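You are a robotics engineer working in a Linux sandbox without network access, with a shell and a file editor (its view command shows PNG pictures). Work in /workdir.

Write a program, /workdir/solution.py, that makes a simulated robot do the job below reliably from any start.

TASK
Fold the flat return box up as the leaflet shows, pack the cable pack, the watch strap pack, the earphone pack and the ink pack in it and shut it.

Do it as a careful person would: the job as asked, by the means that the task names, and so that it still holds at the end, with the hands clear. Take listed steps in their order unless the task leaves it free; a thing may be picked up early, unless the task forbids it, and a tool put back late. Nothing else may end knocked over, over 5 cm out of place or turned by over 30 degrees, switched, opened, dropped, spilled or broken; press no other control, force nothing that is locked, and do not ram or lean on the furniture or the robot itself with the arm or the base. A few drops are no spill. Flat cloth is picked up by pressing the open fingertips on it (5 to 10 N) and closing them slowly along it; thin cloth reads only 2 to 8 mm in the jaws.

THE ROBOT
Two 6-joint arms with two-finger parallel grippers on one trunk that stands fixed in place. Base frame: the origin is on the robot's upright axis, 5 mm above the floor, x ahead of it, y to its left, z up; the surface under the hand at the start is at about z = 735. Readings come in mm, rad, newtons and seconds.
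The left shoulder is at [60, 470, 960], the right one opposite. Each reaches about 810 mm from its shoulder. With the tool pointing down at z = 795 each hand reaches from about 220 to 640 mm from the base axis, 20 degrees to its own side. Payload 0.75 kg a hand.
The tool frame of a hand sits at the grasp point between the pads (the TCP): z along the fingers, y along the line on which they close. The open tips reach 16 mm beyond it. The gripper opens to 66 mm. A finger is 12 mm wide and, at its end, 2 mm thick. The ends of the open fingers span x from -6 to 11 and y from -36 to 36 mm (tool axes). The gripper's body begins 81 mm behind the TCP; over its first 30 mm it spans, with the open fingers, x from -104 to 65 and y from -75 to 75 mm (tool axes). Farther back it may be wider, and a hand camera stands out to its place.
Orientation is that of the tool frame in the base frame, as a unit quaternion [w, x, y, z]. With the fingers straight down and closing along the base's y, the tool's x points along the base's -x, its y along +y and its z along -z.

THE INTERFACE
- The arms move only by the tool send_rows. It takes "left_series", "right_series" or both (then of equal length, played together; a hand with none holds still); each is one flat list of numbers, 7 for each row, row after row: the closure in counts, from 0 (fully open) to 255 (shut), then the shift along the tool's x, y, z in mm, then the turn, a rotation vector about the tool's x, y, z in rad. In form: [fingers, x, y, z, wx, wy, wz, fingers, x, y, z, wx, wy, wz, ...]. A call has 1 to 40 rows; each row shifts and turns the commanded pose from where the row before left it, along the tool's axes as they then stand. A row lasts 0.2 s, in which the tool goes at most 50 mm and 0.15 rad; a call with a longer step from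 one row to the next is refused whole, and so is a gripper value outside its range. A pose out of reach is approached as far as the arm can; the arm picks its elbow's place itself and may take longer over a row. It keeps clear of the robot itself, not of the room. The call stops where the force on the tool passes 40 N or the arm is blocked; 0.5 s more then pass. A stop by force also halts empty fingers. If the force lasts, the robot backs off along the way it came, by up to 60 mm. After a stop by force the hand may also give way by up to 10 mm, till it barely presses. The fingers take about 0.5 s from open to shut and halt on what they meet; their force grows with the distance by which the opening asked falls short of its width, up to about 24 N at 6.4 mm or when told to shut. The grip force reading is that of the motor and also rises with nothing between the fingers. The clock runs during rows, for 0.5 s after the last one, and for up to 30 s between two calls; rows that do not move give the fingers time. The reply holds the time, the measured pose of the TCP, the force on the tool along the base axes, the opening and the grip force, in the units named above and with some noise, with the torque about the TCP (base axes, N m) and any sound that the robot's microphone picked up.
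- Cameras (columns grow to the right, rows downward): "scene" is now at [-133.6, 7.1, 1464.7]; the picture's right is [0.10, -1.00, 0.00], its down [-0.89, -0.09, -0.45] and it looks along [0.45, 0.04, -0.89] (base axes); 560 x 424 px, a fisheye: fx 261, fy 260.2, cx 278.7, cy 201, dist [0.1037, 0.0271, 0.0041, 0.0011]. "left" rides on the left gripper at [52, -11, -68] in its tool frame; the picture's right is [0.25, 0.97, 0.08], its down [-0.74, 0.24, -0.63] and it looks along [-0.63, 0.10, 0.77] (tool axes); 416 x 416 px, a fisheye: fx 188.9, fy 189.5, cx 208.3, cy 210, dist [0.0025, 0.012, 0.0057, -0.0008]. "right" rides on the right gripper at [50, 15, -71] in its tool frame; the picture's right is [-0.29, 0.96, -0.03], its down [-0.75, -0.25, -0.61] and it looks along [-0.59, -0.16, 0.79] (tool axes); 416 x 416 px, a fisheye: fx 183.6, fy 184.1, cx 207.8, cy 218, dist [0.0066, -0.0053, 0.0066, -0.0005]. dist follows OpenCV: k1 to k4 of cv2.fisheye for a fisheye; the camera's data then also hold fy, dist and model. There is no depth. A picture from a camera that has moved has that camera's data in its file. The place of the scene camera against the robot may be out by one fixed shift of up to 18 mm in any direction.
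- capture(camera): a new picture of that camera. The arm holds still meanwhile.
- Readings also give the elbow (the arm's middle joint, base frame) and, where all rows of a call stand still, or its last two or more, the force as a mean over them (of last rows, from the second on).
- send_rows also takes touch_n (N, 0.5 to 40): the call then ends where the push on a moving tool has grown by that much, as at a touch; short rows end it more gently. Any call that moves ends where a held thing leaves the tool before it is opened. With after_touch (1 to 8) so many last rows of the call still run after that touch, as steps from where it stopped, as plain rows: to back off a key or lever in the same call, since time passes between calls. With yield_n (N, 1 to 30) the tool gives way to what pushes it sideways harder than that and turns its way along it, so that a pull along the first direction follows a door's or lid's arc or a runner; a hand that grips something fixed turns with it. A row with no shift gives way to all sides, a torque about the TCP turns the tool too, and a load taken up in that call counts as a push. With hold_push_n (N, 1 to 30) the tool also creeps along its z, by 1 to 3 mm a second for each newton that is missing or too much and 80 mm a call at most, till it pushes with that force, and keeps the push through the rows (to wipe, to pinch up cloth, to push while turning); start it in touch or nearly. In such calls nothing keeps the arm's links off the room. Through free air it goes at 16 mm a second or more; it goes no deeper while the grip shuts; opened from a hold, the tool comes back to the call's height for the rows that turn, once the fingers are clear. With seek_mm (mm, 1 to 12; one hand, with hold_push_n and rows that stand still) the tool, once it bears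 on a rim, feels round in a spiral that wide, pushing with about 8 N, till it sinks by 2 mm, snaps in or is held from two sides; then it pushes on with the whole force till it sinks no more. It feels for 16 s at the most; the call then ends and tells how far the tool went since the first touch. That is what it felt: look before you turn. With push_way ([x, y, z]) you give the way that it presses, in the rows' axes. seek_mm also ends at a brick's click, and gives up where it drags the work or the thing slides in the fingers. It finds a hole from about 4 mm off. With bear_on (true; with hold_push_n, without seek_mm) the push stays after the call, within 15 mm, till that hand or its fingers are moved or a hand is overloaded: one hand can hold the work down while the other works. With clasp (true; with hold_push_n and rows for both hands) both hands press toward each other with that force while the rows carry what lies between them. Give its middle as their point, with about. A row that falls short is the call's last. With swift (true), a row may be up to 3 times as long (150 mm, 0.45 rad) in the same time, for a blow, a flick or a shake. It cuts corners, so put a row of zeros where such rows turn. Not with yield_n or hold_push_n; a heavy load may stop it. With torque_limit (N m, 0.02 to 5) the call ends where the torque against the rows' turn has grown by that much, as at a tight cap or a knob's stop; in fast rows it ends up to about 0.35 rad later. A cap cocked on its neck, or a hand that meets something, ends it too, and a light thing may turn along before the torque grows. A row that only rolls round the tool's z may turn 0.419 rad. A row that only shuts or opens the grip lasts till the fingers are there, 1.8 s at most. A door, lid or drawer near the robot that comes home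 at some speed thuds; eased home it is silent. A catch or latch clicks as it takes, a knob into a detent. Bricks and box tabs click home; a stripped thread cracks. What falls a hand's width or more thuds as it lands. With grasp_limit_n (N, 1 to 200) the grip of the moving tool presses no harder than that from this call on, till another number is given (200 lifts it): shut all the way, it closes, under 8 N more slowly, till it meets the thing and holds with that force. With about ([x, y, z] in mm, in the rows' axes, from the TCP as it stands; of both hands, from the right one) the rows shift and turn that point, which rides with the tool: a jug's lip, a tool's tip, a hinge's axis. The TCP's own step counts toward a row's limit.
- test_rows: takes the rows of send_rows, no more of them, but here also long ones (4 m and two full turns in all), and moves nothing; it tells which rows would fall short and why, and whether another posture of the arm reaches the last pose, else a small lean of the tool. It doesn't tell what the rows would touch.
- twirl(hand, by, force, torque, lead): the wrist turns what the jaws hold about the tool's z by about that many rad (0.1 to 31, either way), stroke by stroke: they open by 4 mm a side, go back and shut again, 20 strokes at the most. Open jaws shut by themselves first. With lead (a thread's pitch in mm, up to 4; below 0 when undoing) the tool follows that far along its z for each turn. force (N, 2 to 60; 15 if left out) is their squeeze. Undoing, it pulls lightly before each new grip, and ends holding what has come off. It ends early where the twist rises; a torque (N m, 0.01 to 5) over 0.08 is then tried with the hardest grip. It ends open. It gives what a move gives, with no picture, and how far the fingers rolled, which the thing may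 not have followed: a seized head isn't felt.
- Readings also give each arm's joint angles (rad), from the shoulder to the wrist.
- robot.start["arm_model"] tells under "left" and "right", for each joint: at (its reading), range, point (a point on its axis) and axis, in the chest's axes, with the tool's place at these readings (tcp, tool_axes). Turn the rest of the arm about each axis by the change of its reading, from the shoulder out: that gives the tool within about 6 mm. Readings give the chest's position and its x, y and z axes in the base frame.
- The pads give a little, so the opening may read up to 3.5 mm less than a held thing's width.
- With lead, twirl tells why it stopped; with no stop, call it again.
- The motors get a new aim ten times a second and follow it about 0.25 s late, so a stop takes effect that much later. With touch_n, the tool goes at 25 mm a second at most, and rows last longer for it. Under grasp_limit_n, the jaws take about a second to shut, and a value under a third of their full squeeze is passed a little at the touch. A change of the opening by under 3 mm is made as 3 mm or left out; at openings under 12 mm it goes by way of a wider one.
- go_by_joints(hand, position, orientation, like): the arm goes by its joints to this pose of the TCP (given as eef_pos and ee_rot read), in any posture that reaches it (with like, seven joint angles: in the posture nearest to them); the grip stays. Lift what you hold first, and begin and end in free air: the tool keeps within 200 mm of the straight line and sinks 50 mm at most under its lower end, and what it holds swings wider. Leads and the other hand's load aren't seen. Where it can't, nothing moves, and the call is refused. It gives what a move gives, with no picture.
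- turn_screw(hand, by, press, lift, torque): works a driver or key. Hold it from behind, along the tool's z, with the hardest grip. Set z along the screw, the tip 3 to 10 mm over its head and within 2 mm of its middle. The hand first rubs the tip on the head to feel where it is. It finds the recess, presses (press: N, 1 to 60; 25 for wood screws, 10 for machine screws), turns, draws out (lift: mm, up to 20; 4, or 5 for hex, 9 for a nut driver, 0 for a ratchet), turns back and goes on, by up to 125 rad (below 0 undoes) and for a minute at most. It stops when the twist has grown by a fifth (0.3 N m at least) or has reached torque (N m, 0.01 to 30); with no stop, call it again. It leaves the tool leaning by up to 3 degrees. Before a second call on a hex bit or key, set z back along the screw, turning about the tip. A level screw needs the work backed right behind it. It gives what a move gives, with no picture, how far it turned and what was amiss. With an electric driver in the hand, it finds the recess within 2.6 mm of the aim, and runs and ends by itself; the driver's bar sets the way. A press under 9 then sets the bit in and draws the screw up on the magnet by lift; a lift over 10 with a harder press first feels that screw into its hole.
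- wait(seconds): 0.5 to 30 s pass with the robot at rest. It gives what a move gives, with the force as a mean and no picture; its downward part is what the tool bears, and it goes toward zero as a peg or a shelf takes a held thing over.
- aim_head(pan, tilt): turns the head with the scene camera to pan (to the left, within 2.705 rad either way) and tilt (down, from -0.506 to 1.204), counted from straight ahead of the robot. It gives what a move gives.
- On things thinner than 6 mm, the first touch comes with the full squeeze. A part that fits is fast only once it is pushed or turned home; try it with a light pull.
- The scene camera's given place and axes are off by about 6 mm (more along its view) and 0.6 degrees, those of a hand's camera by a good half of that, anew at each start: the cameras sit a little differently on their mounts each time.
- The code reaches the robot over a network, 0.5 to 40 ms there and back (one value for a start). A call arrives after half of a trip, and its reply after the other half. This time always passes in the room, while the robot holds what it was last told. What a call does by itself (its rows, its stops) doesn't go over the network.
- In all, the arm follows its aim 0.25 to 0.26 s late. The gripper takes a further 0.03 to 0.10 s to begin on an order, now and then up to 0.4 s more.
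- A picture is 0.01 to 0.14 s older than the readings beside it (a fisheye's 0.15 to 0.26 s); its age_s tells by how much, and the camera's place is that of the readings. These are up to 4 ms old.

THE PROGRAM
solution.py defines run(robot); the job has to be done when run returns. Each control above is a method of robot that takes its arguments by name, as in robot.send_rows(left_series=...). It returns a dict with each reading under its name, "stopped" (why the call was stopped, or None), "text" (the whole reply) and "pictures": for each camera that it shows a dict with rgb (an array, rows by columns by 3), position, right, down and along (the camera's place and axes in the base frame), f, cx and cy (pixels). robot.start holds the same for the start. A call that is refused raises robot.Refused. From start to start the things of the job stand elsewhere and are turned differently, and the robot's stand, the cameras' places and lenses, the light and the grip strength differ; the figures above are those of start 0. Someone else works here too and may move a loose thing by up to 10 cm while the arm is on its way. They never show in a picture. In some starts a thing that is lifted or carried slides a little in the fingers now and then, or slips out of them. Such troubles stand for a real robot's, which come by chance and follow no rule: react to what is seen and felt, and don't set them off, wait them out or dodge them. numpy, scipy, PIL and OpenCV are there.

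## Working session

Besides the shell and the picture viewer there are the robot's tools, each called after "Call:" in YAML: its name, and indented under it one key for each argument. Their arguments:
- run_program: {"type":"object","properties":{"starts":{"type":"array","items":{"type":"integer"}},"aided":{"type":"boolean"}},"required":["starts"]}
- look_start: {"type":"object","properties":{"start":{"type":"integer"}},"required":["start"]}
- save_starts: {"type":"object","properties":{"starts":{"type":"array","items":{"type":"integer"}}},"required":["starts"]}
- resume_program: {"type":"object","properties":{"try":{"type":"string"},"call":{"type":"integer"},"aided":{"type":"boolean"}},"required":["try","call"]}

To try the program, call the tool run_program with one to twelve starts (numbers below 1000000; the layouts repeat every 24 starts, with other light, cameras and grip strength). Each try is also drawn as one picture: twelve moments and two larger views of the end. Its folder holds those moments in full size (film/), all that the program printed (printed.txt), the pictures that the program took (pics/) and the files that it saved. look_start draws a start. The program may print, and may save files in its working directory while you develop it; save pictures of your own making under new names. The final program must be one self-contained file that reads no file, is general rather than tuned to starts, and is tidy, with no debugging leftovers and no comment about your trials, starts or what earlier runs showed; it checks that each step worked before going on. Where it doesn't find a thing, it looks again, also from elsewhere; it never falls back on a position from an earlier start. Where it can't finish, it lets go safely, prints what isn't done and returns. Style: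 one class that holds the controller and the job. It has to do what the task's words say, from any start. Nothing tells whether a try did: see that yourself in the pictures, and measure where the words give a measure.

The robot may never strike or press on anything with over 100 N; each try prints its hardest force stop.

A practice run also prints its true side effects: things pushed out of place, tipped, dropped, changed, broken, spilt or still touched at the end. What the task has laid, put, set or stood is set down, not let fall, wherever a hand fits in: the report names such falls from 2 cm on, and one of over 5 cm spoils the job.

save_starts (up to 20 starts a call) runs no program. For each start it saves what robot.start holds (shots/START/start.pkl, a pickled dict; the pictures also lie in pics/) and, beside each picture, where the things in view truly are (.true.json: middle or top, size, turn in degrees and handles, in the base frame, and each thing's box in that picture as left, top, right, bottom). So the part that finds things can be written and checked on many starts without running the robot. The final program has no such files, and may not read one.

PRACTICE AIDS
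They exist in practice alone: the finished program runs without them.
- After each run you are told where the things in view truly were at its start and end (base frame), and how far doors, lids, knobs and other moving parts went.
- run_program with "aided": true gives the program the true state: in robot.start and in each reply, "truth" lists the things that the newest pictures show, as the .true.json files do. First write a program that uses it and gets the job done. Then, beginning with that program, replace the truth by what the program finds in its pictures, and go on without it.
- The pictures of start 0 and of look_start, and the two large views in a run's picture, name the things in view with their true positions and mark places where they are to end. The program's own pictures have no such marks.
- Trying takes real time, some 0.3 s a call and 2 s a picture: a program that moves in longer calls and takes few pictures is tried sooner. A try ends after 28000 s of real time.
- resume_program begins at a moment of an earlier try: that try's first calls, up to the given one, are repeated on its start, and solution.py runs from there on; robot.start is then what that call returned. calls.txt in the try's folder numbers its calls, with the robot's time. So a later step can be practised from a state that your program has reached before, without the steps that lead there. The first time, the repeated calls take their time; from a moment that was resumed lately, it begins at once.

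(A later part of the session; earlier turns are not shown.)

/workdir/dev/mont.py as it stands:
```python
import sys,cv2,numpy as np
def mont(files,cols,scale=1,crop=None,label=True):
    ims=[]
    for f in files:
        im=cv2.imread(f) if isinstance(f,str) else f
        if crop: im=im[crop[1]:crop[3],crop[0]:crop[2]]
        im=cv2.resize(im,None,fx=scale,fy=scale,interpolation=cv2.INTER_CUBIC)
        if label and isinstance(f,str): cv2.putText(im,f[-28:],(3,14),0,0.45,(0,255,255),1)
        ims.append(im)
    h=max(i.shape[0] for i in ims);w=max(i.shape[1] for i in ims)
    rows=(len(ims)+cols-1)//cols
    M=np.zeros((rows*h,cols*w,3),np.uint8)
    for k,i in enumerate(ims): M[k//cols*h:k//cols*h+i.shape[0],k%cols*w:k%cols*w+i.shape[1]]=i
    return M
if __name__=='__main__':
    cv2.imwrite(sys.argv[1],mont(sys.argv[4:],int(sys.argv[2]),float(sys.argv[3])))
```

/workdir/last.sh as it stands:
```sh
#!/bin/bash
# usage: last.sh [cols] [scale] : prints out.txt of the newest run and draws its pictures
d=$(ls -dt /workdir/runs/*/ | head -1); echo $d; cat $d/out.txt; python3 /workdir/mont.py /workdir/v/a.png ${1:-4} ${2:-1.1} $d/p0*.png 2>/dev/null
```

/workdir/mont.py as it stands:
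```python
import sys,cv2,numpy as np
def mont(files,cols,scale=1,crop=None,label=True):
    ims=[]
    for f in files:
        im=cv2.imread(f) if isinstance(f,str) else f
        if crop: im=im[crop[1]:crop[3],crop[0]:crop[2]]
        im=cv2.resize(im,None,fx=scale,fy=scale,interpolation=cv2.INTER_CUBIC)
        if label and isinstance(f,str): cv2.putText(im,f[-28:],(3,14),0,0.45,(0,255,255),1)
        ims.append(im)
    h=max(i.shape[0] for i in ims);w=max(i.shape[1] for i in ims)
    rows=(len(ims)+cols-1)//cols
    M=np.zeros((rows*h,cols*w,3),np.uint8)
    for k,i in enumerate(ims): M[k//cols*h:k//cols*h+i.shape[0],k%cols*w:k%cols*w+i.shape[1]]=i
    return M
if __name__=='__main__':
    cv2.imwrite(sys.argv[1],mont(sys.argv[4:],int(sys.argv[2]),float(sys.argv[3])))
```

Call:
resume_program:
  try: "026_start4"
  call: 94
  aided: true

```text
start 4: the program ran to its end; ended at 225 s after 11 calls; force stops 0; side effects: flat box is still touched; picture: runs/027_start4/film.png
truly, at the start (base frame, mm): flat return box middle [315.0, -120.0, 736.0], turned -89.0 degrees; cable pack middle [302.0, 94.0, 747.0], turned -144.0 degrees; flat return box inside top [317.0, -120.0, 737.0], turned -89.0 degrees; watch strap pack middle [304.0, 173.0, 747.0], turned -143.0 degrees; earphone pack middle [401.0, 96.0, 748.0], turned 105.0 degrees; ink pack middle [413.0, 186.0, 748.0], turned 105.0 degrees; flat return box back wall middle [407.0, -119.0, 736.0], turned to -0.0 degrees (shut 90.0, open 0.0); flat return box right side middle [317.0, -229.0, 736.0], turned to 0.0 degrees (shut 90.0, open 0.0); flat return box front wall middle [223.0, -121.0, 736.0], turned to -0.0 degrees (shut 90.0, open 0.0); flat return box left side middle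 [314.0, -11.0, 736.0], turned to 0.0 degrees (shut 90.0, open 0.0); flat return box wall top middle [198.0, -122.0, 736.0], turned to -0.0 degrees (shut 90.0, open 0.0); flat return box right back ear middle [408.0, -227.0, 736.0], turned to 0.0 degrees (shut 90.0, open 0.0); flat return box right front ear middle [223.0, -230.0, 736.0], turned to -0.0 degrees (shut 90.0, open 0.0); flat return box left back ear middle [405.0, -10.0, 736.0], turned to 0.0 degrees (shut 90.0, open 0.0); flat return box inner wall middle [172.0, -122.0, 736.0], turned to 0.0 degrees (shut 90.0, open 0.0); flat return box left front ear middle [219.0, -12.0, 736.0], turned to -0.0 degrees (shut 90.0, open 0.0)
truly, at the end (base frame, mm): flat return box middle [363.0, -169.0, 736.0], turned -165.0 degrees; cable pack middle [302.0, 94.0, 747.0], turned -144.0 degrees; flat return box inside top [364.0, -170.0, 737.0], turned -165.0 degrees; watch strap pack middle [304.0, 173.0, 747.0], turned -143.0 degrees; earphone pack middle [401.0, 96.0, 748.0], turned 105.0 degrees; ink pack middle [413.0, 186.0, 748.0], turned 105.0 degrees; flat return box inner wall middle [325.0, -31.0, 736.0], turned to -0.3 degrees (shut 90.0, open 0.0); flat return box wall top middle [332.0, -55.0, 736.0], turned to -0.3 degrees (shut 90.0, open 0.0); flat return box front wall middle [339.0, -80.0, 736.0], turned to 0.5 degrees (shut 90.0, open 0.0); flat return box back wall middle [388.0, -257.0, 736.0], turned to 0.0 degrees (shut 90.0, open 0.0); flat return box right side middle [275.0, -193.0, 758.0], turned to 77.5 degrees (shut 90.0, open 0.0); flat return box left side middle [455.0, -143.0, 757.0], turned to 69.0 degrees (shut 90.0, open 0.0); flat return box right front ear middle [284.0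, -119.0, 764.0], turned to 83.4 degrees (shut 90.0, open 0.0); flat return box left front ear middle [411.0, -84.0, 767.0], turned to 83.8 degrees (shut 90.0, open 0.0); flat return box left back ear middle [479.0, -231.0, 757.0], turned to -0.9 degrees (shut 90.0, open 0.0); flat return box right back ear middle [293.0, -282.0, 756.0], turned to -15.9 degrees (shut 90.0, open 0.0)
truly, parts that move: flat return box back wall turns from 90 (shut) to 0 (open) degrees: -0 at the start, -0 to 0.5 on the way, 0 at the end; flat return box right side turns from 90 (shut) to 0 (open) degrees: 0 at the start, 0 to 77.6 on the way, 77.5 at the end; flat return box front wall turns from 90 (shut) to 0 (open) degrees: -0 at the start, -0 to 0.5 on the way, 0.5 at the end; flat return box left side turns from 90 (shut) to 0 (open) degrees: 0 at the start, 0 to 75.8 on the way, 69 at the end; flat return box wall top turns from 90 (shut) to 0 (open) degrees: -0 at the start, -0.3 to -0 on the way, -0.3 at the end; flat return box right back ear turns from 90 (shut) to 0 (open) degrees: 0 at the start, -16.2 to 0 on the way, -15.9 at the end; flat return box right front ear turns from 90 (shut) to 0 (open) degrees: -0 at the start, -16.1 to 160.3 on the way, 83.4 at the end; flat return box left back ear turns from 90 (shut) to 0 (open) degrees: 0 at the start, -0.9 to 0 on the way, -0.9 at the end
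```

```bash
cd /workdir; ./last.sh 5 .9
```

```text
/workdir/runs/027_start4/
97 hold err [1.5 0.3 1. ] F [0.9, 1.5, 19.2] gap 0.0 box [363.0, -168.0, 736.0] -165.0 0 lbe=-1 lfe=84 ls=69 rbe=-16 rfe=83 rs=78
MARK 97
101 dn err [0.2 1.1 0.1] F [-2.3, 3.6, 9.9] gap 66.1 box [363.0, -168.0, 736.0] -165.0 0 lbe=-1 lfe=84 ls=69 rbe=-16 rfe=83 rs=78
   tip [  -0.15 -170.57   -0.29]
102 in err [-3.8 -3.5  0.1] F [-3.1, 6.0, 6.1] gap 66.1 box [363.0, -168.0, 736.0] -165.0 0 lbe=-1 lfe=84 ls=69 rbe=-16 rfe=83 rs=78
   tip [   4.67 -163.06   -0.36]
103 flick err [-8.9 -8.7  1.9] F [-3.6, 6.9, 0.4] gap 66.1 box [363.0, -169.0, 736.0] -165.0 0 lbe=-1 lfe=84 ls=69 rbe=-16 rfe=83 rs=78
   tip [  10.67 -144.46   52.18]
104 rel err [-0.4 -0.6 -1.4] F [3.5, -7.4, -2.3] gap 66.1 box [363.0, -169.0, 736.0] -165.0 0 lbe=-1 lfe=84 ls=69 rbe=-16 rfe=83 rs=78
```

```bash
cd /workdir && ls && ls dev && cat dev/kin.py dev/rb.py
```

```text
cal.pkl
cal4.pkl
dev
geo.py
last.sh
mont.py
mosaic.npy
pics
runs
shots
solution.py
start0
t1.py
t2.py
t3.py
t4.py
t5.py
t6.py
t7.py
t8.py
t9.py
truth.py
v
__pycache__
ex.py
flatfit.py
geo.py
kin.py
mont.py
plot.py
rb.py
rb0.py
import numpy as np
from scipy.spatial.transform import Rotation as Rot
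np.set_printoptions(precision=2,suppress=True,linewidth=200)
USED=[0,1,3,4,5,6]
DOWN=np.diag([-1.,1,-1])
def V(*a): return np.array(a,float)
def unit(v): v=np.asarray(v,float); return v/np.linalg.norm(v)
def quatR(q): return Rot.from_quat([q[1],q[2],q[3],q[0]]).as_matrix()
def rotv(w):
    a=float(np.sqrt(w[0]**2+w[1]**2+w[2]**2))
    if a<1e-12: return np.eye(3)
    x,y,z=w[0]/a,w[1]/a,w[2]/a; K=np.array([[0,-z,y],[z,0,-x],[-y,x,0]])
    return np.eye(3)+np.sin(a)*K+(1-np.cos(a))*K@K
def logR(R): return Rot.from_matrix(R).as_rotvec()
def Rx(a): return rotv([np.radians(a),0,0])
def Ry(a): return rotv([0,np.radians(a),0])
def Rz(a): return rotv([0,0,np.radians(a)])
class Arm:
    def __init__(s,start,h):
        m=start['arm_model'][h]; c=np.array(start['chest position']); A=np.array(start['chest axes']).T
        s.q0=np.array(m['at'])[USED]; s.range=np.array(m['range'])[USED]
        s.pt=np.array(m['point'])[USED]@A.T+c; s.ax=np.array([unit(a) for a in np.array(m['axis'])[USED]@A.T])
        s.p0=A@m['tcp']+c; u,_,v=np.linalg.svd(A@np.array(m['tool_axes']).T); s.R0=u@v
    def chain(s,q):
        R=np.eye(3);t=np.zeros(3);P=[];A=[]
        for i in range(6):
            P.append(R@s.pt[i]+t);A.append(R@s.ax[i])
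            Ri=rotv(s.ax[i]*(q[i]-s.q0[i])); t=t+R@(s.pt[i]-Ri@s.pt[i]); R=R@Ri
        return R@s.p0+t,R@s.R0,np.array(P),np.array(A)
    def fk(s,q): return s.chain(q)[:2]
    def jac(s,q):
        p,R,P,A=s.chain(q); return p,R,np.r_[np.cross(A,p-P).T,A.T]
    def ik(s,p,R,q):
        q=np.array(q,float); W=V(1,1,1,200,200,200)
        for _ in range(60):
            pp,RR,J=s.jac(q); e=np.r_[p-pp,logR(R@RR.T)]*W
            if np.linalg.norm(e)<0.01: break
            J=J*W[:,None]; d=np.linalg.solve(J.T@J+4*np.eye(6),J.T@e); d*=min(1,0.4/np.abs(d).max())
            q=np.clip(q+d,s.range[:,0],s.range[:,1])
        return q,np.linalg.norm(e)
def grav(a,q):
    p,R,Pt,A=a.chain(q)
    ms=[(1,0.8,Pt[1]*.3+Pt[2]*.7),(2,0.32,Pt[2]*.6+Pt[4]*.4),(3,0.41,Pt[2]*.15+Pt[4]*.85),(4,0.12,Pt[4]*.6+Pt[5]*.4),(5,0.6,p+R@V(-5,0,-100))]
    return np.array([sum(m*9.81e-3*(A[j,1]*(c-Pt[j])[0]-A[j,0]*(c-Pt[j])[1]) for k,m,c in ms if k>=j) for j in range(6)])
from kin import *
import pickle,time
H=('left','right')
def true_pose(a,q,c):
    p,R=a.fk(q+c[:6]); B=rotv([c[9],c[10],0]); return B@(p-a.pt[1])+a.pt[1]+c[6:9],B@R
class C:
    def __init__(s,robot,cal=None,state=None):
        s.r=robot; s.last=robot.start; s.log=[]; s.out=open('out.txt','w'); s.n=0
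        if state:
            S=pickle.load(open(f'/workdir/runs/{state[0]}/state_{state[1]}.pkl','rb')); s.__dict__.update(S); return
        s.arm={h:Arm(robot.start,h) for h in H}; s.cal=cal or {h:np.zeros(17) for h in H}
        s.cmd={h:s.read(h) for h in H}; s.g={'left':0,'right':0}
        s.lead={h:np.zeros((2,6)) for h in H}
        s.qd={h:s.q(h) for h in H}; s.dir={h:np.zeros(6) for h in H}; s.goal={h:s.pose(h) for h in H}
    def mark(s):
        pickle.dump({k:v for k,v in s.__dict__.items() if k not in('r','last','log','out')},open(f'state_{s.n}.pkl','wb')); s.say('MARK',s.n)
    def say(s,*a): print(*a,file=s.out,flush=True)
    def call(s,name,**k):
        r=getattr(s.r,name)(**k); s.n+=1
        if 'time_s' in r: s.last=r
        elif 'truth' in r: s.last=dict(s.last,truth=r['truth'])
        return r
    def read(s,h): return np.array(s.last[h+'_eef_pos']),quatR(s.last[h+'_ee_rot'])
    def q(s,h):
        q=np.array(s.last[h+'_joint angles'])[USED]; p,R=s.read(h); pp,RR,J=s.arm[h].jac(q); W=V(10,10,10,1000,1000,1000)
        J=J*W[:,None]; return q+np.linalg.solve(J.T@J+np.eye(6)*1500**2,J.T@(np.r_[p-pp,logR(R@RR.T)]*W))
    def pose(s,h): return true_pose(s.arm[h],s.q(h),s.cal[h])
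    def ik(s,h,p,R,q):
        a=s.arm[h];c=s.cal[h];B=rotv([c[9],c[10],0]); q,e=a.ik(B.T@(p-a.pt[1]-c[6:9])+a.pt[1],B.T@R,q+c[:6]); return q-c[:6],e
    def rows(s,h,path):
        out=[]
        for p,R,g in path:
            q,e=s.ik(h,p,R,s.qd[h])
            if e>1: s.say('unreachable',h,p,round(e,1),q)
            s.dir[h]=np.clip(s.dir[h]+(q-s.qd[h])/0.001,-1,1); s.qd[h]=q; s.goal[h]=(p,R); s.g[h]=g
            u=(s.dir[h]+1)/2; G=grav(s.arm[h],q); s.qc=q+(s.lead[h][0]-V(2.5,2.8*G[1],9.5,5,3,3.5)/1000)*(1-u)+(s.lead[h][1]+V(2.5,9.5,9.5,5,3,3.5)/1000)*u
            pc,Rc=s.arm[h].fk(s.qc); p0,R0=s.cmd[h]; out.append([g,*(R0.T@(pc-p0)),*logR(R0.T@Rc)]); s.cmd[h]=(pc,Rc)
        return out
    def play(s,paths,**k):
        n=max(len(p) for p in paths.values()); rows={h:s.rows(h,p+[p[-1]]*(n-len(p))) for h,p in paths.items()}
        for i in range(0,n,40):
            s.call('send_rows',**{h+'_series':[float(x) for r in R[i:i+40] for x in r] for h,R in rows.items()},**k)
            for l in s.last['text'].split('\n'):
                if not l.startswith(('left','right','time','chest','head','stops so far')): s.say('   >>',l)
            if s.last['stopped']:
                for h in paths: s.cmd[h]=s.read(h); s.qd[h]=s.q(h); s.goal[h]=s.pose(h)
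                break
        s.log.append(('move',s.n,dict(s.goal),dict(s.cmd),{h:s.pose(h) for h in H},s.last))
    def line(s,a,b,step=30,turn=0.11):
        (p0,R0,g0),(p,R,g)=a,b; w=logR(R0.T@R)
        n=int(max(1,np.ceil(np.linalg.norm(p-p0)/step),np.ceil(np.linalg.norm(w)/turn)))
        return [(p0+(p-p0)*i/n,R0@rotv(w*i/n),g0+(g-g0)*i/n) for i in range(1,n+1)]
    def path(s,h,pts,step=30,turn=0.11):
        a=(*s.goal[h],s.g[h]);P=[]
        for b in pts: b=(V(*b[0]),b[1],b[2] if len(b)>2 and b[2] is not None else a[2]); P+=s.line(a,b,step,turn); a=b
        return P
    def move(s,h,p,R,g=None,step=30,wait=0,**k):
        P=s.path(h,[(p,R,g)],step); s.play({h:P+[P[-1]]*wait},**k)
    def err(s,h): return s.pose(h)[0]-s.goal[h][0]
    def settle(s,h,tol=0.7,n=4):
        for i in range(n):

            if np.linalg.norm(s.err(h))<tol: break
            e=s.qd[h]-s.q(h)
            for j in range(6):
                if abs(s.dir[h][j])>.9: k=int(s.dir[h][j]>0); s.lead[h][k,j]+=e[j]*.8; s.lead[h][1-k,j]+=e[j]*.5
                if abs(e[j])>.001: s.dir[h][j]=np.sign(e[j])
            s.move(h,*s.goal[h])
    def touch(s,h,step=1.,f=3,n=12):
        p,R=s.goal[h]; e0=s.err(h)[2]
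        for i in range(n):
            p=p-V(0,0,step); s.move(h,p,R); s.tell('   touch z=%.1f'%s.pose(h)[0][2],h)
            if s.err(h)[2]-e0>f or s.last[h+'_contact_force'][2]>6: break
    def pic(s,c):
        r=s.call('capture',camera=c); s.log.append(('pic',s.n,c,r['pictures'][c],s.last))
        import cv2; cv2.imwrite(f'p{s.n:04d}_{c}.png',r['pictures'][c]['rgb'][:,:,::-1]); return r['pictures'][c]
    def save(s): pickle.dump(s.log,open('log.pkl','wb'))
    def truth(s): return {t['name'].replace('flat return box','').strip():t for t in s.last.get('truth',[])}
    def box(s):
        T=s.truth(); b=T['']; a=b['yaw']
        if 'right side' in T and 'left side' in T: d=V(*T['right side']['pivot'])-T['left side']['pivot']; a=np.degrees(np.arctan2(d[1],d[0]))
        return V(*b['centre'])-V(0,0,1.5),Rz(a)
    def tell(s,tag,h):
        T=s.truth(); b=T.get('',{})
        s.say(s.n,tag,'err',s.err(h).round(1),'F',s.last[h+'_contact_force'],'gap',s.last[h+'_finger_gap'],'box',b.get('centre'),b.get('yaw'),b.get('tilt'),' '.join(''.join(w[0] for w in k.split())+'=%.0f'%t['now'] for k,t in sorted(T.items()) if abs(t.get('now',0))>.5))
def tool(z,y):
    z=unit(z); y=unit(V(*y)-z*(z@V(*y))); return np.c_[np.cross(y,z),y,z]
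```

```bash
cd /workdir && cat dev/ex.py && cat solution.py && cat last.sh
```

```text
from rb import *
sind=lambda a:np.sin(np.radians(a)); cosd=lambda a:np.cos(np.radians(a))
UP=V(0,0,1)
def G(gap): return float(np.clip(255*(1-gap/66),0,255))
class X(C):
    def loc(s): s.o,s.B=s.box()
    def W(s,*p): return s.o+s.B@V(*p)
    def ori(s,y,lean=(0,0)):
        """tool with closing axis y (box frame), body leaning by lean (deg, box x,y)"""
        l=V(*lean); a=np.linalg.norm(l); z=-V(*(l/max(a,1e-9)*sind(a)),cosd(a))
        return s.B@tool(z,V(*y,0) if len(y)==2 else y)
    def at(s,p,R,gap=0,f=0):
        """pose with the tip of finger f (+1,-1, 0 middle) at box point p"""
        return (s.W(*p)-R@V(0,f*gap/2,16),R,G(gap))
    def solve(s,h,p,R):
        a=s.arm[h]; best=None
        sg=1 if h=='right' else -1
        az=sg*np.arctan2(p[1]-a.pt[0][1],p[0]-a.pt[0][0])
        for r in(-2,0,2):
            q,e=s.ik(h,p,R,V(az,.7,1.2,0,1.,r))
            sc=e+.01*abs(q[3])
            if best is None or sc<best[0]: best=(sc,q)
        return best[1],best[0]
    def fly(s,h,goal,up=None):
        """lift, go by joints, come down"""
        p,R,g=goal; p0,R0=s.goal[h]; z=max(p[2],p0[2],s.o[2]+(up or 100)); P=s.path(h,[(V(p0[0],p0[1],z),R0,None)],25)
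        q0,_=s.ik(h,P[-1][0],R0,s.qd[h]); q1,e=s.solve(h,V(p[0],p[1],z),R)
        if e>1: s.say('fly unreachable',h,e,q1)
        n=int(np.ceil(np.abs(q1-q0).max()/.07))+1
        for i in range(1,n+1):
            pp,RR=true_pose(s.arm[h],q0+(q1-q0)*i/n,s.cal[h]); pp[2]=max(pp[2],z); P.append((pp,RR,g))
        P+=s.line(P[-1],goal,15); s.play({h:P})
    def go(s,h,pts,step=8,tag=None,wait=0):
        P=s.path(h,pts,step); s.play({h:P+[P[-1]]*wait})
        if tag: s.tell(tag,h)
    def hold(s,h,xy,R,gap=0,push=13):
        s.fly(h,s.at((*xy,12),R,gap)); s.settle(h,1.2)
        p,R,g=s.at((*xy,3),R,gap); rad=unit((p-s.arm[h].pt[0])*V(1,1,0))
        s.go(h,[(p,R,g),(p-UP*push-rad*push*.25,R,g)],4,'hold'); s.loc()
    def lift(s,h,dz=90):
        p,R=s.pose(h); s.go(h,[(p+UP*5,s.goal[h][1],None)],5); s.go(h,[(p+UP*dz,s.goal[h][1],None)],25)
    def park(s,h):
        sg=1 if h=='left' else -1; p=V(330,sg*330 if h=='right' else 200,1000); s.fly(h,(p,DOWN,s.g[h]))
    def flick(s,h,hinge,out,L,R,f,push=12,to=60):
        hinge=V(*hinge,0); out=V(*out,0); P=lambda r,z:s.at(hinge+out*r+UP*z,R,66,f)
        s.fly(h,P(L+5,5)); s.settle(h)
        s.go(h,[P(L+4,-.5)],3,'dn'); 
        if s.err(h)[2]>1: s.go(h,[P(L+4,-2)],3,'dn')
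        s.go(h,[P(L,0),P(L-push,0)],3,'in')
        s.play({h:[P((L-push)*cosd(a),2+(L-push*.5)*sind(a)) for a in np.arange(10,to+1,10)]}); s.tell('flick',h)
        s.go(h,[P((L+6)*cosd(to),2+(L+6)*sind(to))],8,'rel')
    def anchor(s,h):
        s.cmd[h]=s.read(h); s.qd[h]=s.q(h); s.goal[h]=s.pose(h)

    K=V(70,320,227,25,130,10)
    def rows(s,h,path):
        out=[]; s.__dict__.setdefault('F',{k:V(0,0,0) for k in H})
        for p,R,g,*F in path:
            F=F[0] if F else V(0,0,0); s.F[h]=F
            q,e=s.ik(h,p,R,s.qd[h])
            if e>1: s.say('unreachable',h,p,round(e,1),q)
            J=s.arm[h].jac(q)[2]; tau=J[:3].T@F/1000
            s.dir[h]=np.clip(s.dir[h]+(q-s.qd[h])/0.001,-1,1); s.qd[h]=q; s.goal[h]=(p,R); s.g[h]=g
            u=(s.dir[h]+1)/2; Gv=grav(s.arm[h],q)-tau; s.qc=q+tau/s.K+(s.lead[h][0]-V(2.5,max(9.5,2.8*Gv[1]),9.5,5,3,3.5)/1000)*(1-u)+(s.lead[h][1]+V(2.5,9.5,9.5,5,3,3.5)/1000)*u
            pc,Rc=s.arm[h].fk(s.qc); p0,R0=s.cmd[h]; out.append([g,*(R0.T@(pc-p0)),*logR(R0.T@Rc)]); s.cmd[h]=(pc,Rc)
        return out
    def push(s,h,pts,F,step=8,tag=None,wait=0):
        P=s.path(h,pts,step); P=[(*p,V(*F)) for p in P+[P[-1]]*wait]; s.play({h:P})
        if tag: s.tell(tag,h)
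    def tip(s,h,f=0):
        p,R=s.pose(h); return s.B.T@(p+R@V(0,f*s.last[h+'_finger_gap']/2,16)-s.o)
    def toward(s,h,xy,lean):
        d=s.B.T@(s.arm[h].pt[0]-s.W(*xy,0)); return unit(d[:2])*lean
    def hold(s,h,xy,lean=35,f=20,z=2.5):
        l=s.toward(h,xy,lean) if np.isscalar(lean) else V(*lean); y=V(-l[1],l[0])
        R=min((s.ori(y,l),s.ori(-y,l)),key=lambda R:abs(s.solve(h,*s.at((*xy,z),R)[:2])[0][5]))
        s.fly(h,s.at((*xy,z+10),R)); s.settle(h,1.5,2)
        P=s.path(h,[s.at((*xy,z),R)],4); s.play({h:P+[(*P[-1],-UP*f*k) for k in(.3,.6,1)]}); s.tell('hold',h); s.loc()
    def lift(s,h,dz=90):
        p,R=s.goal[h]; s.play({h:[(p,R,s.g[h]),(p+UP*4,R,s.g[h])]+s.path(h,[(p+UP*dz,R,None)],25)})
    def side(s,h,p,out,lean=(0,0)):
        return min((1,-1),key=lambda f:abs(s.solve(h,*s.at(p,s.ori(f*out,lean))[:2])[0][5]))
    def flick(s,h,hinge,out,L,to=64,pre=16,lean=(0,0),f=None):
        hinge=V(*hinge,0); out=V(*out,0); f=f or s.side(h,hinge,out); R=s.ori(f*out,out[:2]*6+lean); P=lambda r,z:s.at(hinge+out*r+UP*z,R,66,f)
        s.fly(h,P(L+4,6)); s.settle(h,1,2)
        s.push(h,[P(L+4,-.5)],-UP*3,3,'dn'); z=s.tip(h,f)[2]; s.say('   tip',s.tip(h,f)); o=s.B@out
        s.play({h:[P(L+3,z+.5),P(L,z+.5),(*P(L,z+.5),-o*4),(*P(L,z+.5),-o*6),(*P(L,z),-o*6-UP*5)]}); s.tell('in',h); s.say('   tip',s.tip(h,f))
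        rad=lambda a:o*cosd(a)+UP*sind(a)
        s.play({h:[(*P(L,z),-o*pre*.7),(*P(L,z),-o*pre)]+[(*P(L*cosd(a),z+L*sind(a)),-rad(a)*pre*min(1,1.4-a/60)+3*rad(a+90)) for a in np.arange(8,to+1,8)]}); s.tell('flick',h); s.say('   tip',s.tip(h,f))
        s.go(h,[P((L+3)*cosd(to-10),(L+3)*sind(to-10)),P(L+6,25)],8,'rel'); s.loc()
        return f
    def sweep(s,h,hinge,out,pts,f,tag='sweep',lean=(0,0),gap=66):
        hinge=V(*hinge,0); out=V(*out,0)
        s.go(h,[s.at(hinge+out*r+UP*z,s.ori(f*out,out[:2]*t+lean),gap,f) for r,z,t in pts],6,tag); s.say('   tip',s.tip(h,f))
def arc(r,angs,t): return [(r*cosd(a),1.5+r*sind(a),t) for a in angs]
class Y(X):
    def park(s,h):
        sg=1 if h=='left' else -1; p=V(350,-400 if h=='right' else 220,940); s.fly(h,(p,DOWN,s.g[h]))
    def carry(s,h,p,out,lean,sites):
        out=V(*out,0); f=s.side(h,p,out,out[:2]*lean); R=s.ori(f*out,out[:2]*lean); s.fly(h,s.at(p,R,30)); s.move(h,*s.goal[h],255,wait=2); s.tell('grip',h)
        p,R=s.goal[h]; pl=s.B.T@(p-s.o)+UP*2; Rl=s.B.T@R
        s.go(h,[(V(x,y,s.o[2])+Rz(a)@pl,Rz(a)@Rl,None) for x,y,a in sites],15,'carry')
        s.move(h,*s.goal[h],G(30),wait=1); s.lift(h); s.loc()
    def now(s,k): return s.truth()[k]['now']
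    def ear(s,h,sx,sy,sig,shut=9,r=34):
        u=V(sx*cosd(sig),0,sind(sig)); n=V(-sx*sind(sig),0,cosd(sig)); root=V(sx*86.5,sy*65.6,1.5)+u*25
        out=V(sx,0,0); lean=out[:2]*(90-sig); f=s.side(h,root,out,lean); R=s.ori(f*out,lean)
        def P(e,gap,rr=r,dz=0): return s.at(root+rr*(cosd(e)*V(0,sy,0)+sind(e)*n)+u*dz,R,gap,-f)
        s.fly(h,P(-35,50,dz=35)); s.go(h,[P(-35,50)]+[P(e,50) for e in range(-20,125,20)],8,'swing'); s.pic(h)
        mid=root-V(0,sy*r*.85,0)
        for gap in (30,20,13,shut): s.go(h,[s.at(mid-n*1.5,R,gap,f)],5,f'pinch{gap}')
        s.pic(h)
        s.go(h,[s.at(mid-n*6,R,40,f)]+[P(e,50) for e in (120,100,80,60,45)]+[P(45,50,dz=60)],8,'back'); s.loc()
    def ear(s,h,sx,sy,sig,to=162,r=40,depth=13):
        u=V(sx*cosd(sig),0,sind(sig)); n=V(-sx*sind(sig),0,cosd(sig)); root=V(sx*86.5,sy*65.6,1.5)+u*(43-depth)
        def P(e,gap,f,dz=0):
            d=cosd(e)*V(0,sy,0)+sind(e)*n; R=s.B@tool(-u,f*np.cross(u,d)); return (*s.at(root+r*d+u*dz,R)[:2],G(gap))
        f=min((1,-1),key=lambda f:abs(s.solve(h,*P(to/2,0,f)[:2])[0][5]))
        s.fly(h,P(0,40,f,30)); s.settle(h,1,2); s.go(h,[P(0,40,f)]); s.go(h,[P(0,0,f)],wait=2,tag='grip')
        s.go(h,[P(e,0,f) for e in np.linspace(0,90,7)],tag='90'); s.go(h,[P(e,0,f) for e in np.linspace(90,to,6)],tag='end'); s.pic(h)
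        s.go(h,[P(e,0,f) for e in np.linspace(to,90,6)],tag='90'); s.go(h,[P(90,30,f)],wait=1); s.go(h,[P(90,30,f,70)],20,'up'); s.loc()
import sys; sys.path.insert(0,'/workdir/dev')
from ex import *
def run(robot):
    c=Y(robot,state=('026_start4',94)); h='left'; c.pic('scene'); c.loc(); c.hold('right',(0,10),(0,40),16); c.mark()
    f=c.flick(h,(0,-69),(0,-1),96.5,to=32,pre=7)
    c.pic(h)
    a=c.now('front wall')
    if a<8: return
    c.sweep(h,(0,-69),(0,-1),[(104,5,20),(94,5,20)],f)
    for A in((20,),(35,),(50,),(65,),(80,),(90,),(100,)):
        c.sweep(h,(0,-69),(0,-1),[(92*cosd(a),1.5+97*sind(a)-14,25) for a in A],f)
    c.pic(h); c.pic('right'); c.mark()
    for r,z in((-28,75),(-38,66),(-45,55)):
        c.sweep(h,(0,-69),(0,-1),[(r,z,25)],f)
    c.pic(h); c.pic('right'); c.mark()
#!/bin/bash
# usage: last.sh [cols] [scale] : prints out.txt of the newest run and draws its pictures
d=$(ls -dt /workdir/runs/*/ | head -1); echo $d; cat $d/out.txt; python3 /workdir/mont.py /workdir/v/a.png ${1:-4} ${2:-1.1} $d/p0*.png 2>/dev/null
```

View /workdir/start0/pics/000_scene.png

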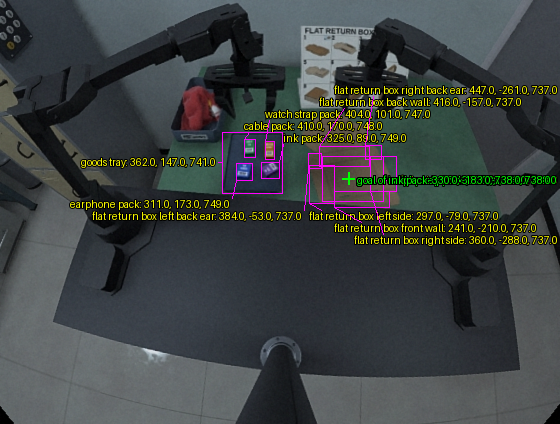

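```bash
cd /workdir && cat runs/027_start4/out.txt; ls runs/027_start4 runs/027_start4/*/ | head -40; ls v; cat dev/flatfit.py dev/geo.py; cat shots/4/pics/*scene*.true.json | head -c 5000
```

```text
97 hold err [1.5 0.3 1. ] F [0.9, 1.5, 19.2] gap 0.0 box [363.0, -168.0, 736.0] -165.0 0 lbe=-1 lfe=84 ls=69 rbe=-16 rfe=83 rs=78
MARK 97
101 dn err [0.2 1.1 0.1] F [-2.3, 3.6, 9.9] gap 66.1 box [363.0, -168.0, 736.0] -165.0 0 lbe=-1 lfe=84 ls=69 rbe=-16 rfe=83 rs=78
   tip [  -0.15 -170.57   -0.29]
102 in err [-3.8 -3.5  0.1] F [-3.1, 6.0, 6.1] gap 66.1 box [363.0, -168.0, 736.0] -165.0 0 lbe=-1 lfe=84 ls=69 rbe=-16 rfe=83 rs=78
   tip [   4.67 -163.06   -0.36]
103 flick err [-8.9 -8.7  1.9] F [-3.6, 6.9, 0.4] gap 66.1 box [363.0, -169.0, 736.0] -165.0 0 lbe=-1 lfe=84 ls=69 rbe=-16 rfe=83 rs=78
   tip [  10.67 -144.46   52.18]
104 rel err [-0.4 -0.6 -1.4] F [3.5, -7.4, -2.3] gap 66.1 box [363.0, -169.0, 736.0] -165.0 0 lbe=-1 lfe=84 ls=69 rbe=-16 rfe=83 rs=78
runs/027_start4:
calls.txt
film
film.png
out.txt
p0095_scene.png
p0105_left.png
pics
printed.txt
solution.py
state_97.pkl

runs/027_start4/film/:
00_99s.png
01_105s.png
02_116s.png
03_131s.png
04_139s.png
05_148s.png
06_161s.png
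07_171s.png
08_181s.png
09_203s.png
10_218s.png
11_225s.png

runs/027_start4/pics/:
123_right.json
123_right.png
124_scene.json
124_scene.png
135_left.json
135_left.png
a.png
b.png
from kin import *; from geo import *
from scipy.ndimage import map_coordinates
HALF=[(0,-165),(32,-165),(34,-167.5),(62,-167.5),(64,-165),(81.5,-165),(84,-121),(84,-116),(88,-116),(90,-116),(90,-123.5),(120,-123.5),(129.5,-108),(129.5,-67),(131.5,-66),(131.5,66),(130.5,67),(130.5,100),(120,119),(90,119),(90,116),(82,120),(92,125),(102,135),(112,150),(118.5,163),(118.5,224),(83,237),(82,243),(75,244),(65,281),(0,281)]
def samples(half,step=5):
    P=[];N=[];I=[]
    for sg in(1,-1):
        for k,(a,b) in enumerate(zip(half[:-1],half[1:])):
            a=V(*a);b=V(*b);L=np.linalg.norm(b-a)
            if L<9: continue
            n=V(b[1]-a[1],a[0]-b[0])/L
            for t in np.linspace(2.5/L,1-2.5/L,max(2,int(L/step))): P.append(np.r_[(a+t*(b-a))*V(sg,1),0]);N.append(np.r_[n*V(sg,1),0]);I.append((k,t))
    return np.array(P),np.array(N),np.array(I)
def feat(p):
    im=cv2.GaussianBlur(p['rgb'].astype(np.float32),(0,0),0.7)
    return np.log((im[...,0]+4)/(im[...,1]+4)),im.max(2)
def fit(p,R,t,P,N,ranges=(25,14,8,4,3,3)):
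    F,L=feat(p); R0,t0=R,t
    for rg in ranges:
        X=P.copy(); X[:,2]=np.where(((t-P)*N).sum(1)>0,0,3)
        uv=projc(p,(X-t)@R); T=projc(p,(X+np.cross([0,0,1],N)-t)@R)-uv; n=np.c_[T[:,1],-T[:,0]]; n/=np.linalg.norm(n,axis=1)[:,None]
        sc=((projc(p,(X+N-t)@R)-uv)*n).sum(1); n*=np.sign(sc)[:,None]
        s=np.arange(-rg-2.5,rg+2.6,.5); g=uv[:,None]+s[None,:,None]*n[:,None]
        f=map_coordinates(F,[g[...,1],g[...,0]],order=1); l=map_coordinates(L,[g[...,1],g[...,0]],order=1)
        a,b=f[:,:-10],f[:,10:]; ok=(a>0.05)&(b<-0.15)&(l[:,:-10]>40)&(l[:,10:]>35)
        d=(f[:,3:-7]-f[:,7:-3])*ok; k=d.argmax(1); i=np.arange(len(k)); good=d[i,k]>0.1
        w=np.array([f[i,k+j] for j in range(11)]).T; w=np.clip(w[:,:-1]-w[:,1:],0,9)**2+1e-9; off=s[k]+(w*(np.arange(10)*.5+.25)).sum(1)/w.sum(1)
        if good.sum()<20: return None
        J=np.array([((projc(p,(X-t-e[:3])@(rotv(e[3:]/200)@R))-uv)*n).sum(1)/.1 for e in np.eye(6)*.1]).T[good]; o=off[good]
        x=np.zeros(6); pr=np.r_[t-t0,logR(R@R0.T)*200]
        for it in range(12):
            r=o-J@x; w=1/(1+(r/(0.4+rg*.7**it*.4))**2); Hs=J.T@(J*w[:,None])+np.eye(6)/15**2; x=np.linalg.solve(Hs,J.T@(w*o)-pr/15**2)
        t=t+x[:3]; R=rotv(x[3:]/200)@R
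    return dict(R=R,t=t,good=good,r=o-J@x,sc=np.abs(sc[good]),H=Hs,uv=uv,w=w)
import numpy as np, cv2, json
from scipy.spatial.transform import Rotation as Rot
def loadpic(f):
    d=json.load(open(f[:-4]+'.json')); d={k:(np.array(v) if isinstance(v,list) else v) for k,v in d.items()}
    d['rgb']=cv2.imread(f)[:,:,::-1].copy(); return d
def camR(p):
    R=np.c_[p['right'],p['down'],p['along']]; u,_,v=np.linalg.svd(R); return u@v
def projc(p,X):
    r=np.hypot(X[...,0],X[...,1])+1e-9; t=np.arctan2(r,X[...,2]); k=p['dist']; t2=t*t
    d=t*(1+t2*(k[0]+t2*(k[1]+t2*(k[2]+t2*k[3]))))/r
    return np.stack([p['cx']+p['f']*d*X[...,0],p['cy']+p['fy']*d*X[...,1]],-1)
{"time_s": 0.0, "things": [{"name": "flat return box", "centre": [315.0, -120.0, 736.0], "size": [173.0, 138.0, 3.0], "yaw": -89.0, "tilt": 0, "foot_top_z": [734.0, 737.0], "box": [204, 284, 273, 343]}, {"name": "cable pack", "centre": [302.0, 94.0, 747.0], "size": [38.0, 69.0, 17.0], "yaw": -144.0, "tilt": 0, "foot_top_z": [738.0, 755.0], "box": [155, 325, 184, 354]}, {"name": "flat return box inside", "top": [317.0, -120.0, 737.0], "size": [146.0, 101.0], "yaw": -89.0}, {"name": "watch strap pack", "centre": [304.0, 173.0, 747.0], "size": [32.0, 70.0, 18.0], "yaw": -143.0, "tilt": 0, "foot_top_z": [738.0, 756.0], "box": [128, 332, 157, 362]}, {"name": "earphone pack", "centre": [401.0, 96.0, 748.0], "size": [45.0, 54.0, 20.0], "yaw": 105.0, "tilt": 0, "foot_top_z": [738.0, 758.0], "box": [152, 298, 174, 323]}, {"name": "ink pack", "centre": [413.0, 186.0, 748.0], "size": [39.0, 53.0, 19.0], "yaw": 105.0, "tilt": 0, "foot_top_z": [738.0, 757.0], "box": [125, 305, 144, 328]}, {"name": "flat return box back wall", "centre": [407.0, -119.0, 736.0], "moves": "turns", "axis": [0.01, -1.0, 0.0], "pivot": [384.0, -119.0, 736.0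], "now": -0.0, "shut_open": [90.0, 0.0], "box": [201, 275, 255, 305]}, {"name": "flat return box right side", "centre": [317.0, -229.0, 736.0], "moves": "turns", "axis": [-1.0, -0.01, 0.0], "pivot": [316.0, -206.0, 736.0], "now": 0.0, "shut_open": [90.0, 0.0], "box": [256, 281, 287, 320]}, {"name": "flat return box front wall", "centre": [223.0, -121.0, 736.0], "moves": "turns", "axis": [-0.01, 1.0, 0.0], "pivot": [246.0, -121.0, 736.0], "now": -0.0, "shut_open": [90.0, 0.0], "box": [217, 319, 278, 352]}, {"name": "flat return box left side", "centre": [314.0, -11.0, 736.0], "moves": "turns", "axis": [1.0, 0.01, 0.0], "pivot": [314.0, -33.0, 736.0], "now": 0.0, "shut_open": [90.0, 0.0], "box": [191, 305, 218, 347]}, {"name": "flat return box wall top", "centre": [198.0, -122.0, 736.0], "moves": "turns", "axis": [-0.01, 1.0, 0.0], "pivot": [201.0, -122.0, 736.0], "now": -0.0, "shut_open": [90.0, 0.0]}, {"name": "flat return box right back ear", "centre": [408.0, -227.0, 736.0], "handles": [[427.0, -223.0, 736.0]], "moves": "turns", "axis": [0.01, -1.0, 0.0], "pivot": [383.0, -229.0, 736.0], "now": 0.0, "shut_open": [90.0, 0.0], "box": [251, 270, 267, 286]}, {"name": "flat return box right front ear", "centre": [223.0, -230.0, 736.0], "handles": [[200.0, -226.0, 736.0]], "moves": "turns", "axis": [-0.01, 1.0, 0.0], "pivot": [251.0, -231.0, 736.0], "now": -0.0, "shut_open": [90.0, 0.0], "box": [275, 314, 292, 328]}, {"name": "flat return box left back ear", "centre": [405.0, -10.0, 736.0], "handles": [[424.0, -18.0, 736.0]], "moves": "turns", "axis": [0.01, -1.0, 0.0], "pivot": [379.0, -9.0, 736.0], "now": 0.0, "shut_open": [90.0, 0.0], "box": [189, 292, 204, 310]}, {"name": "flat return box inner wall", "centre": [172.0, -122.0, 736.0], "handles": [[158.0, -122.0, 736.0]],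 "moves": "turns", "axis": [-0.01, 1.0, 0.0], "pivot": [194.0, -122.0, 736.0], "now": 0.0, "shut_open": [90.0, 0.0]}, {"name": "flat return box left front ear", "centre": [219.0, -12.0, 736.0], "handles": [[197.0, -22.0, 736.0]], "moves": "turns", "axis": [-0.01, 1.0, 0.0], "pivot": [248.0, -11.0, 736.0], "now": -0.0, "shut_open": [90.0, 0.0], "box": [203, 341, 221, 356]}]}
```

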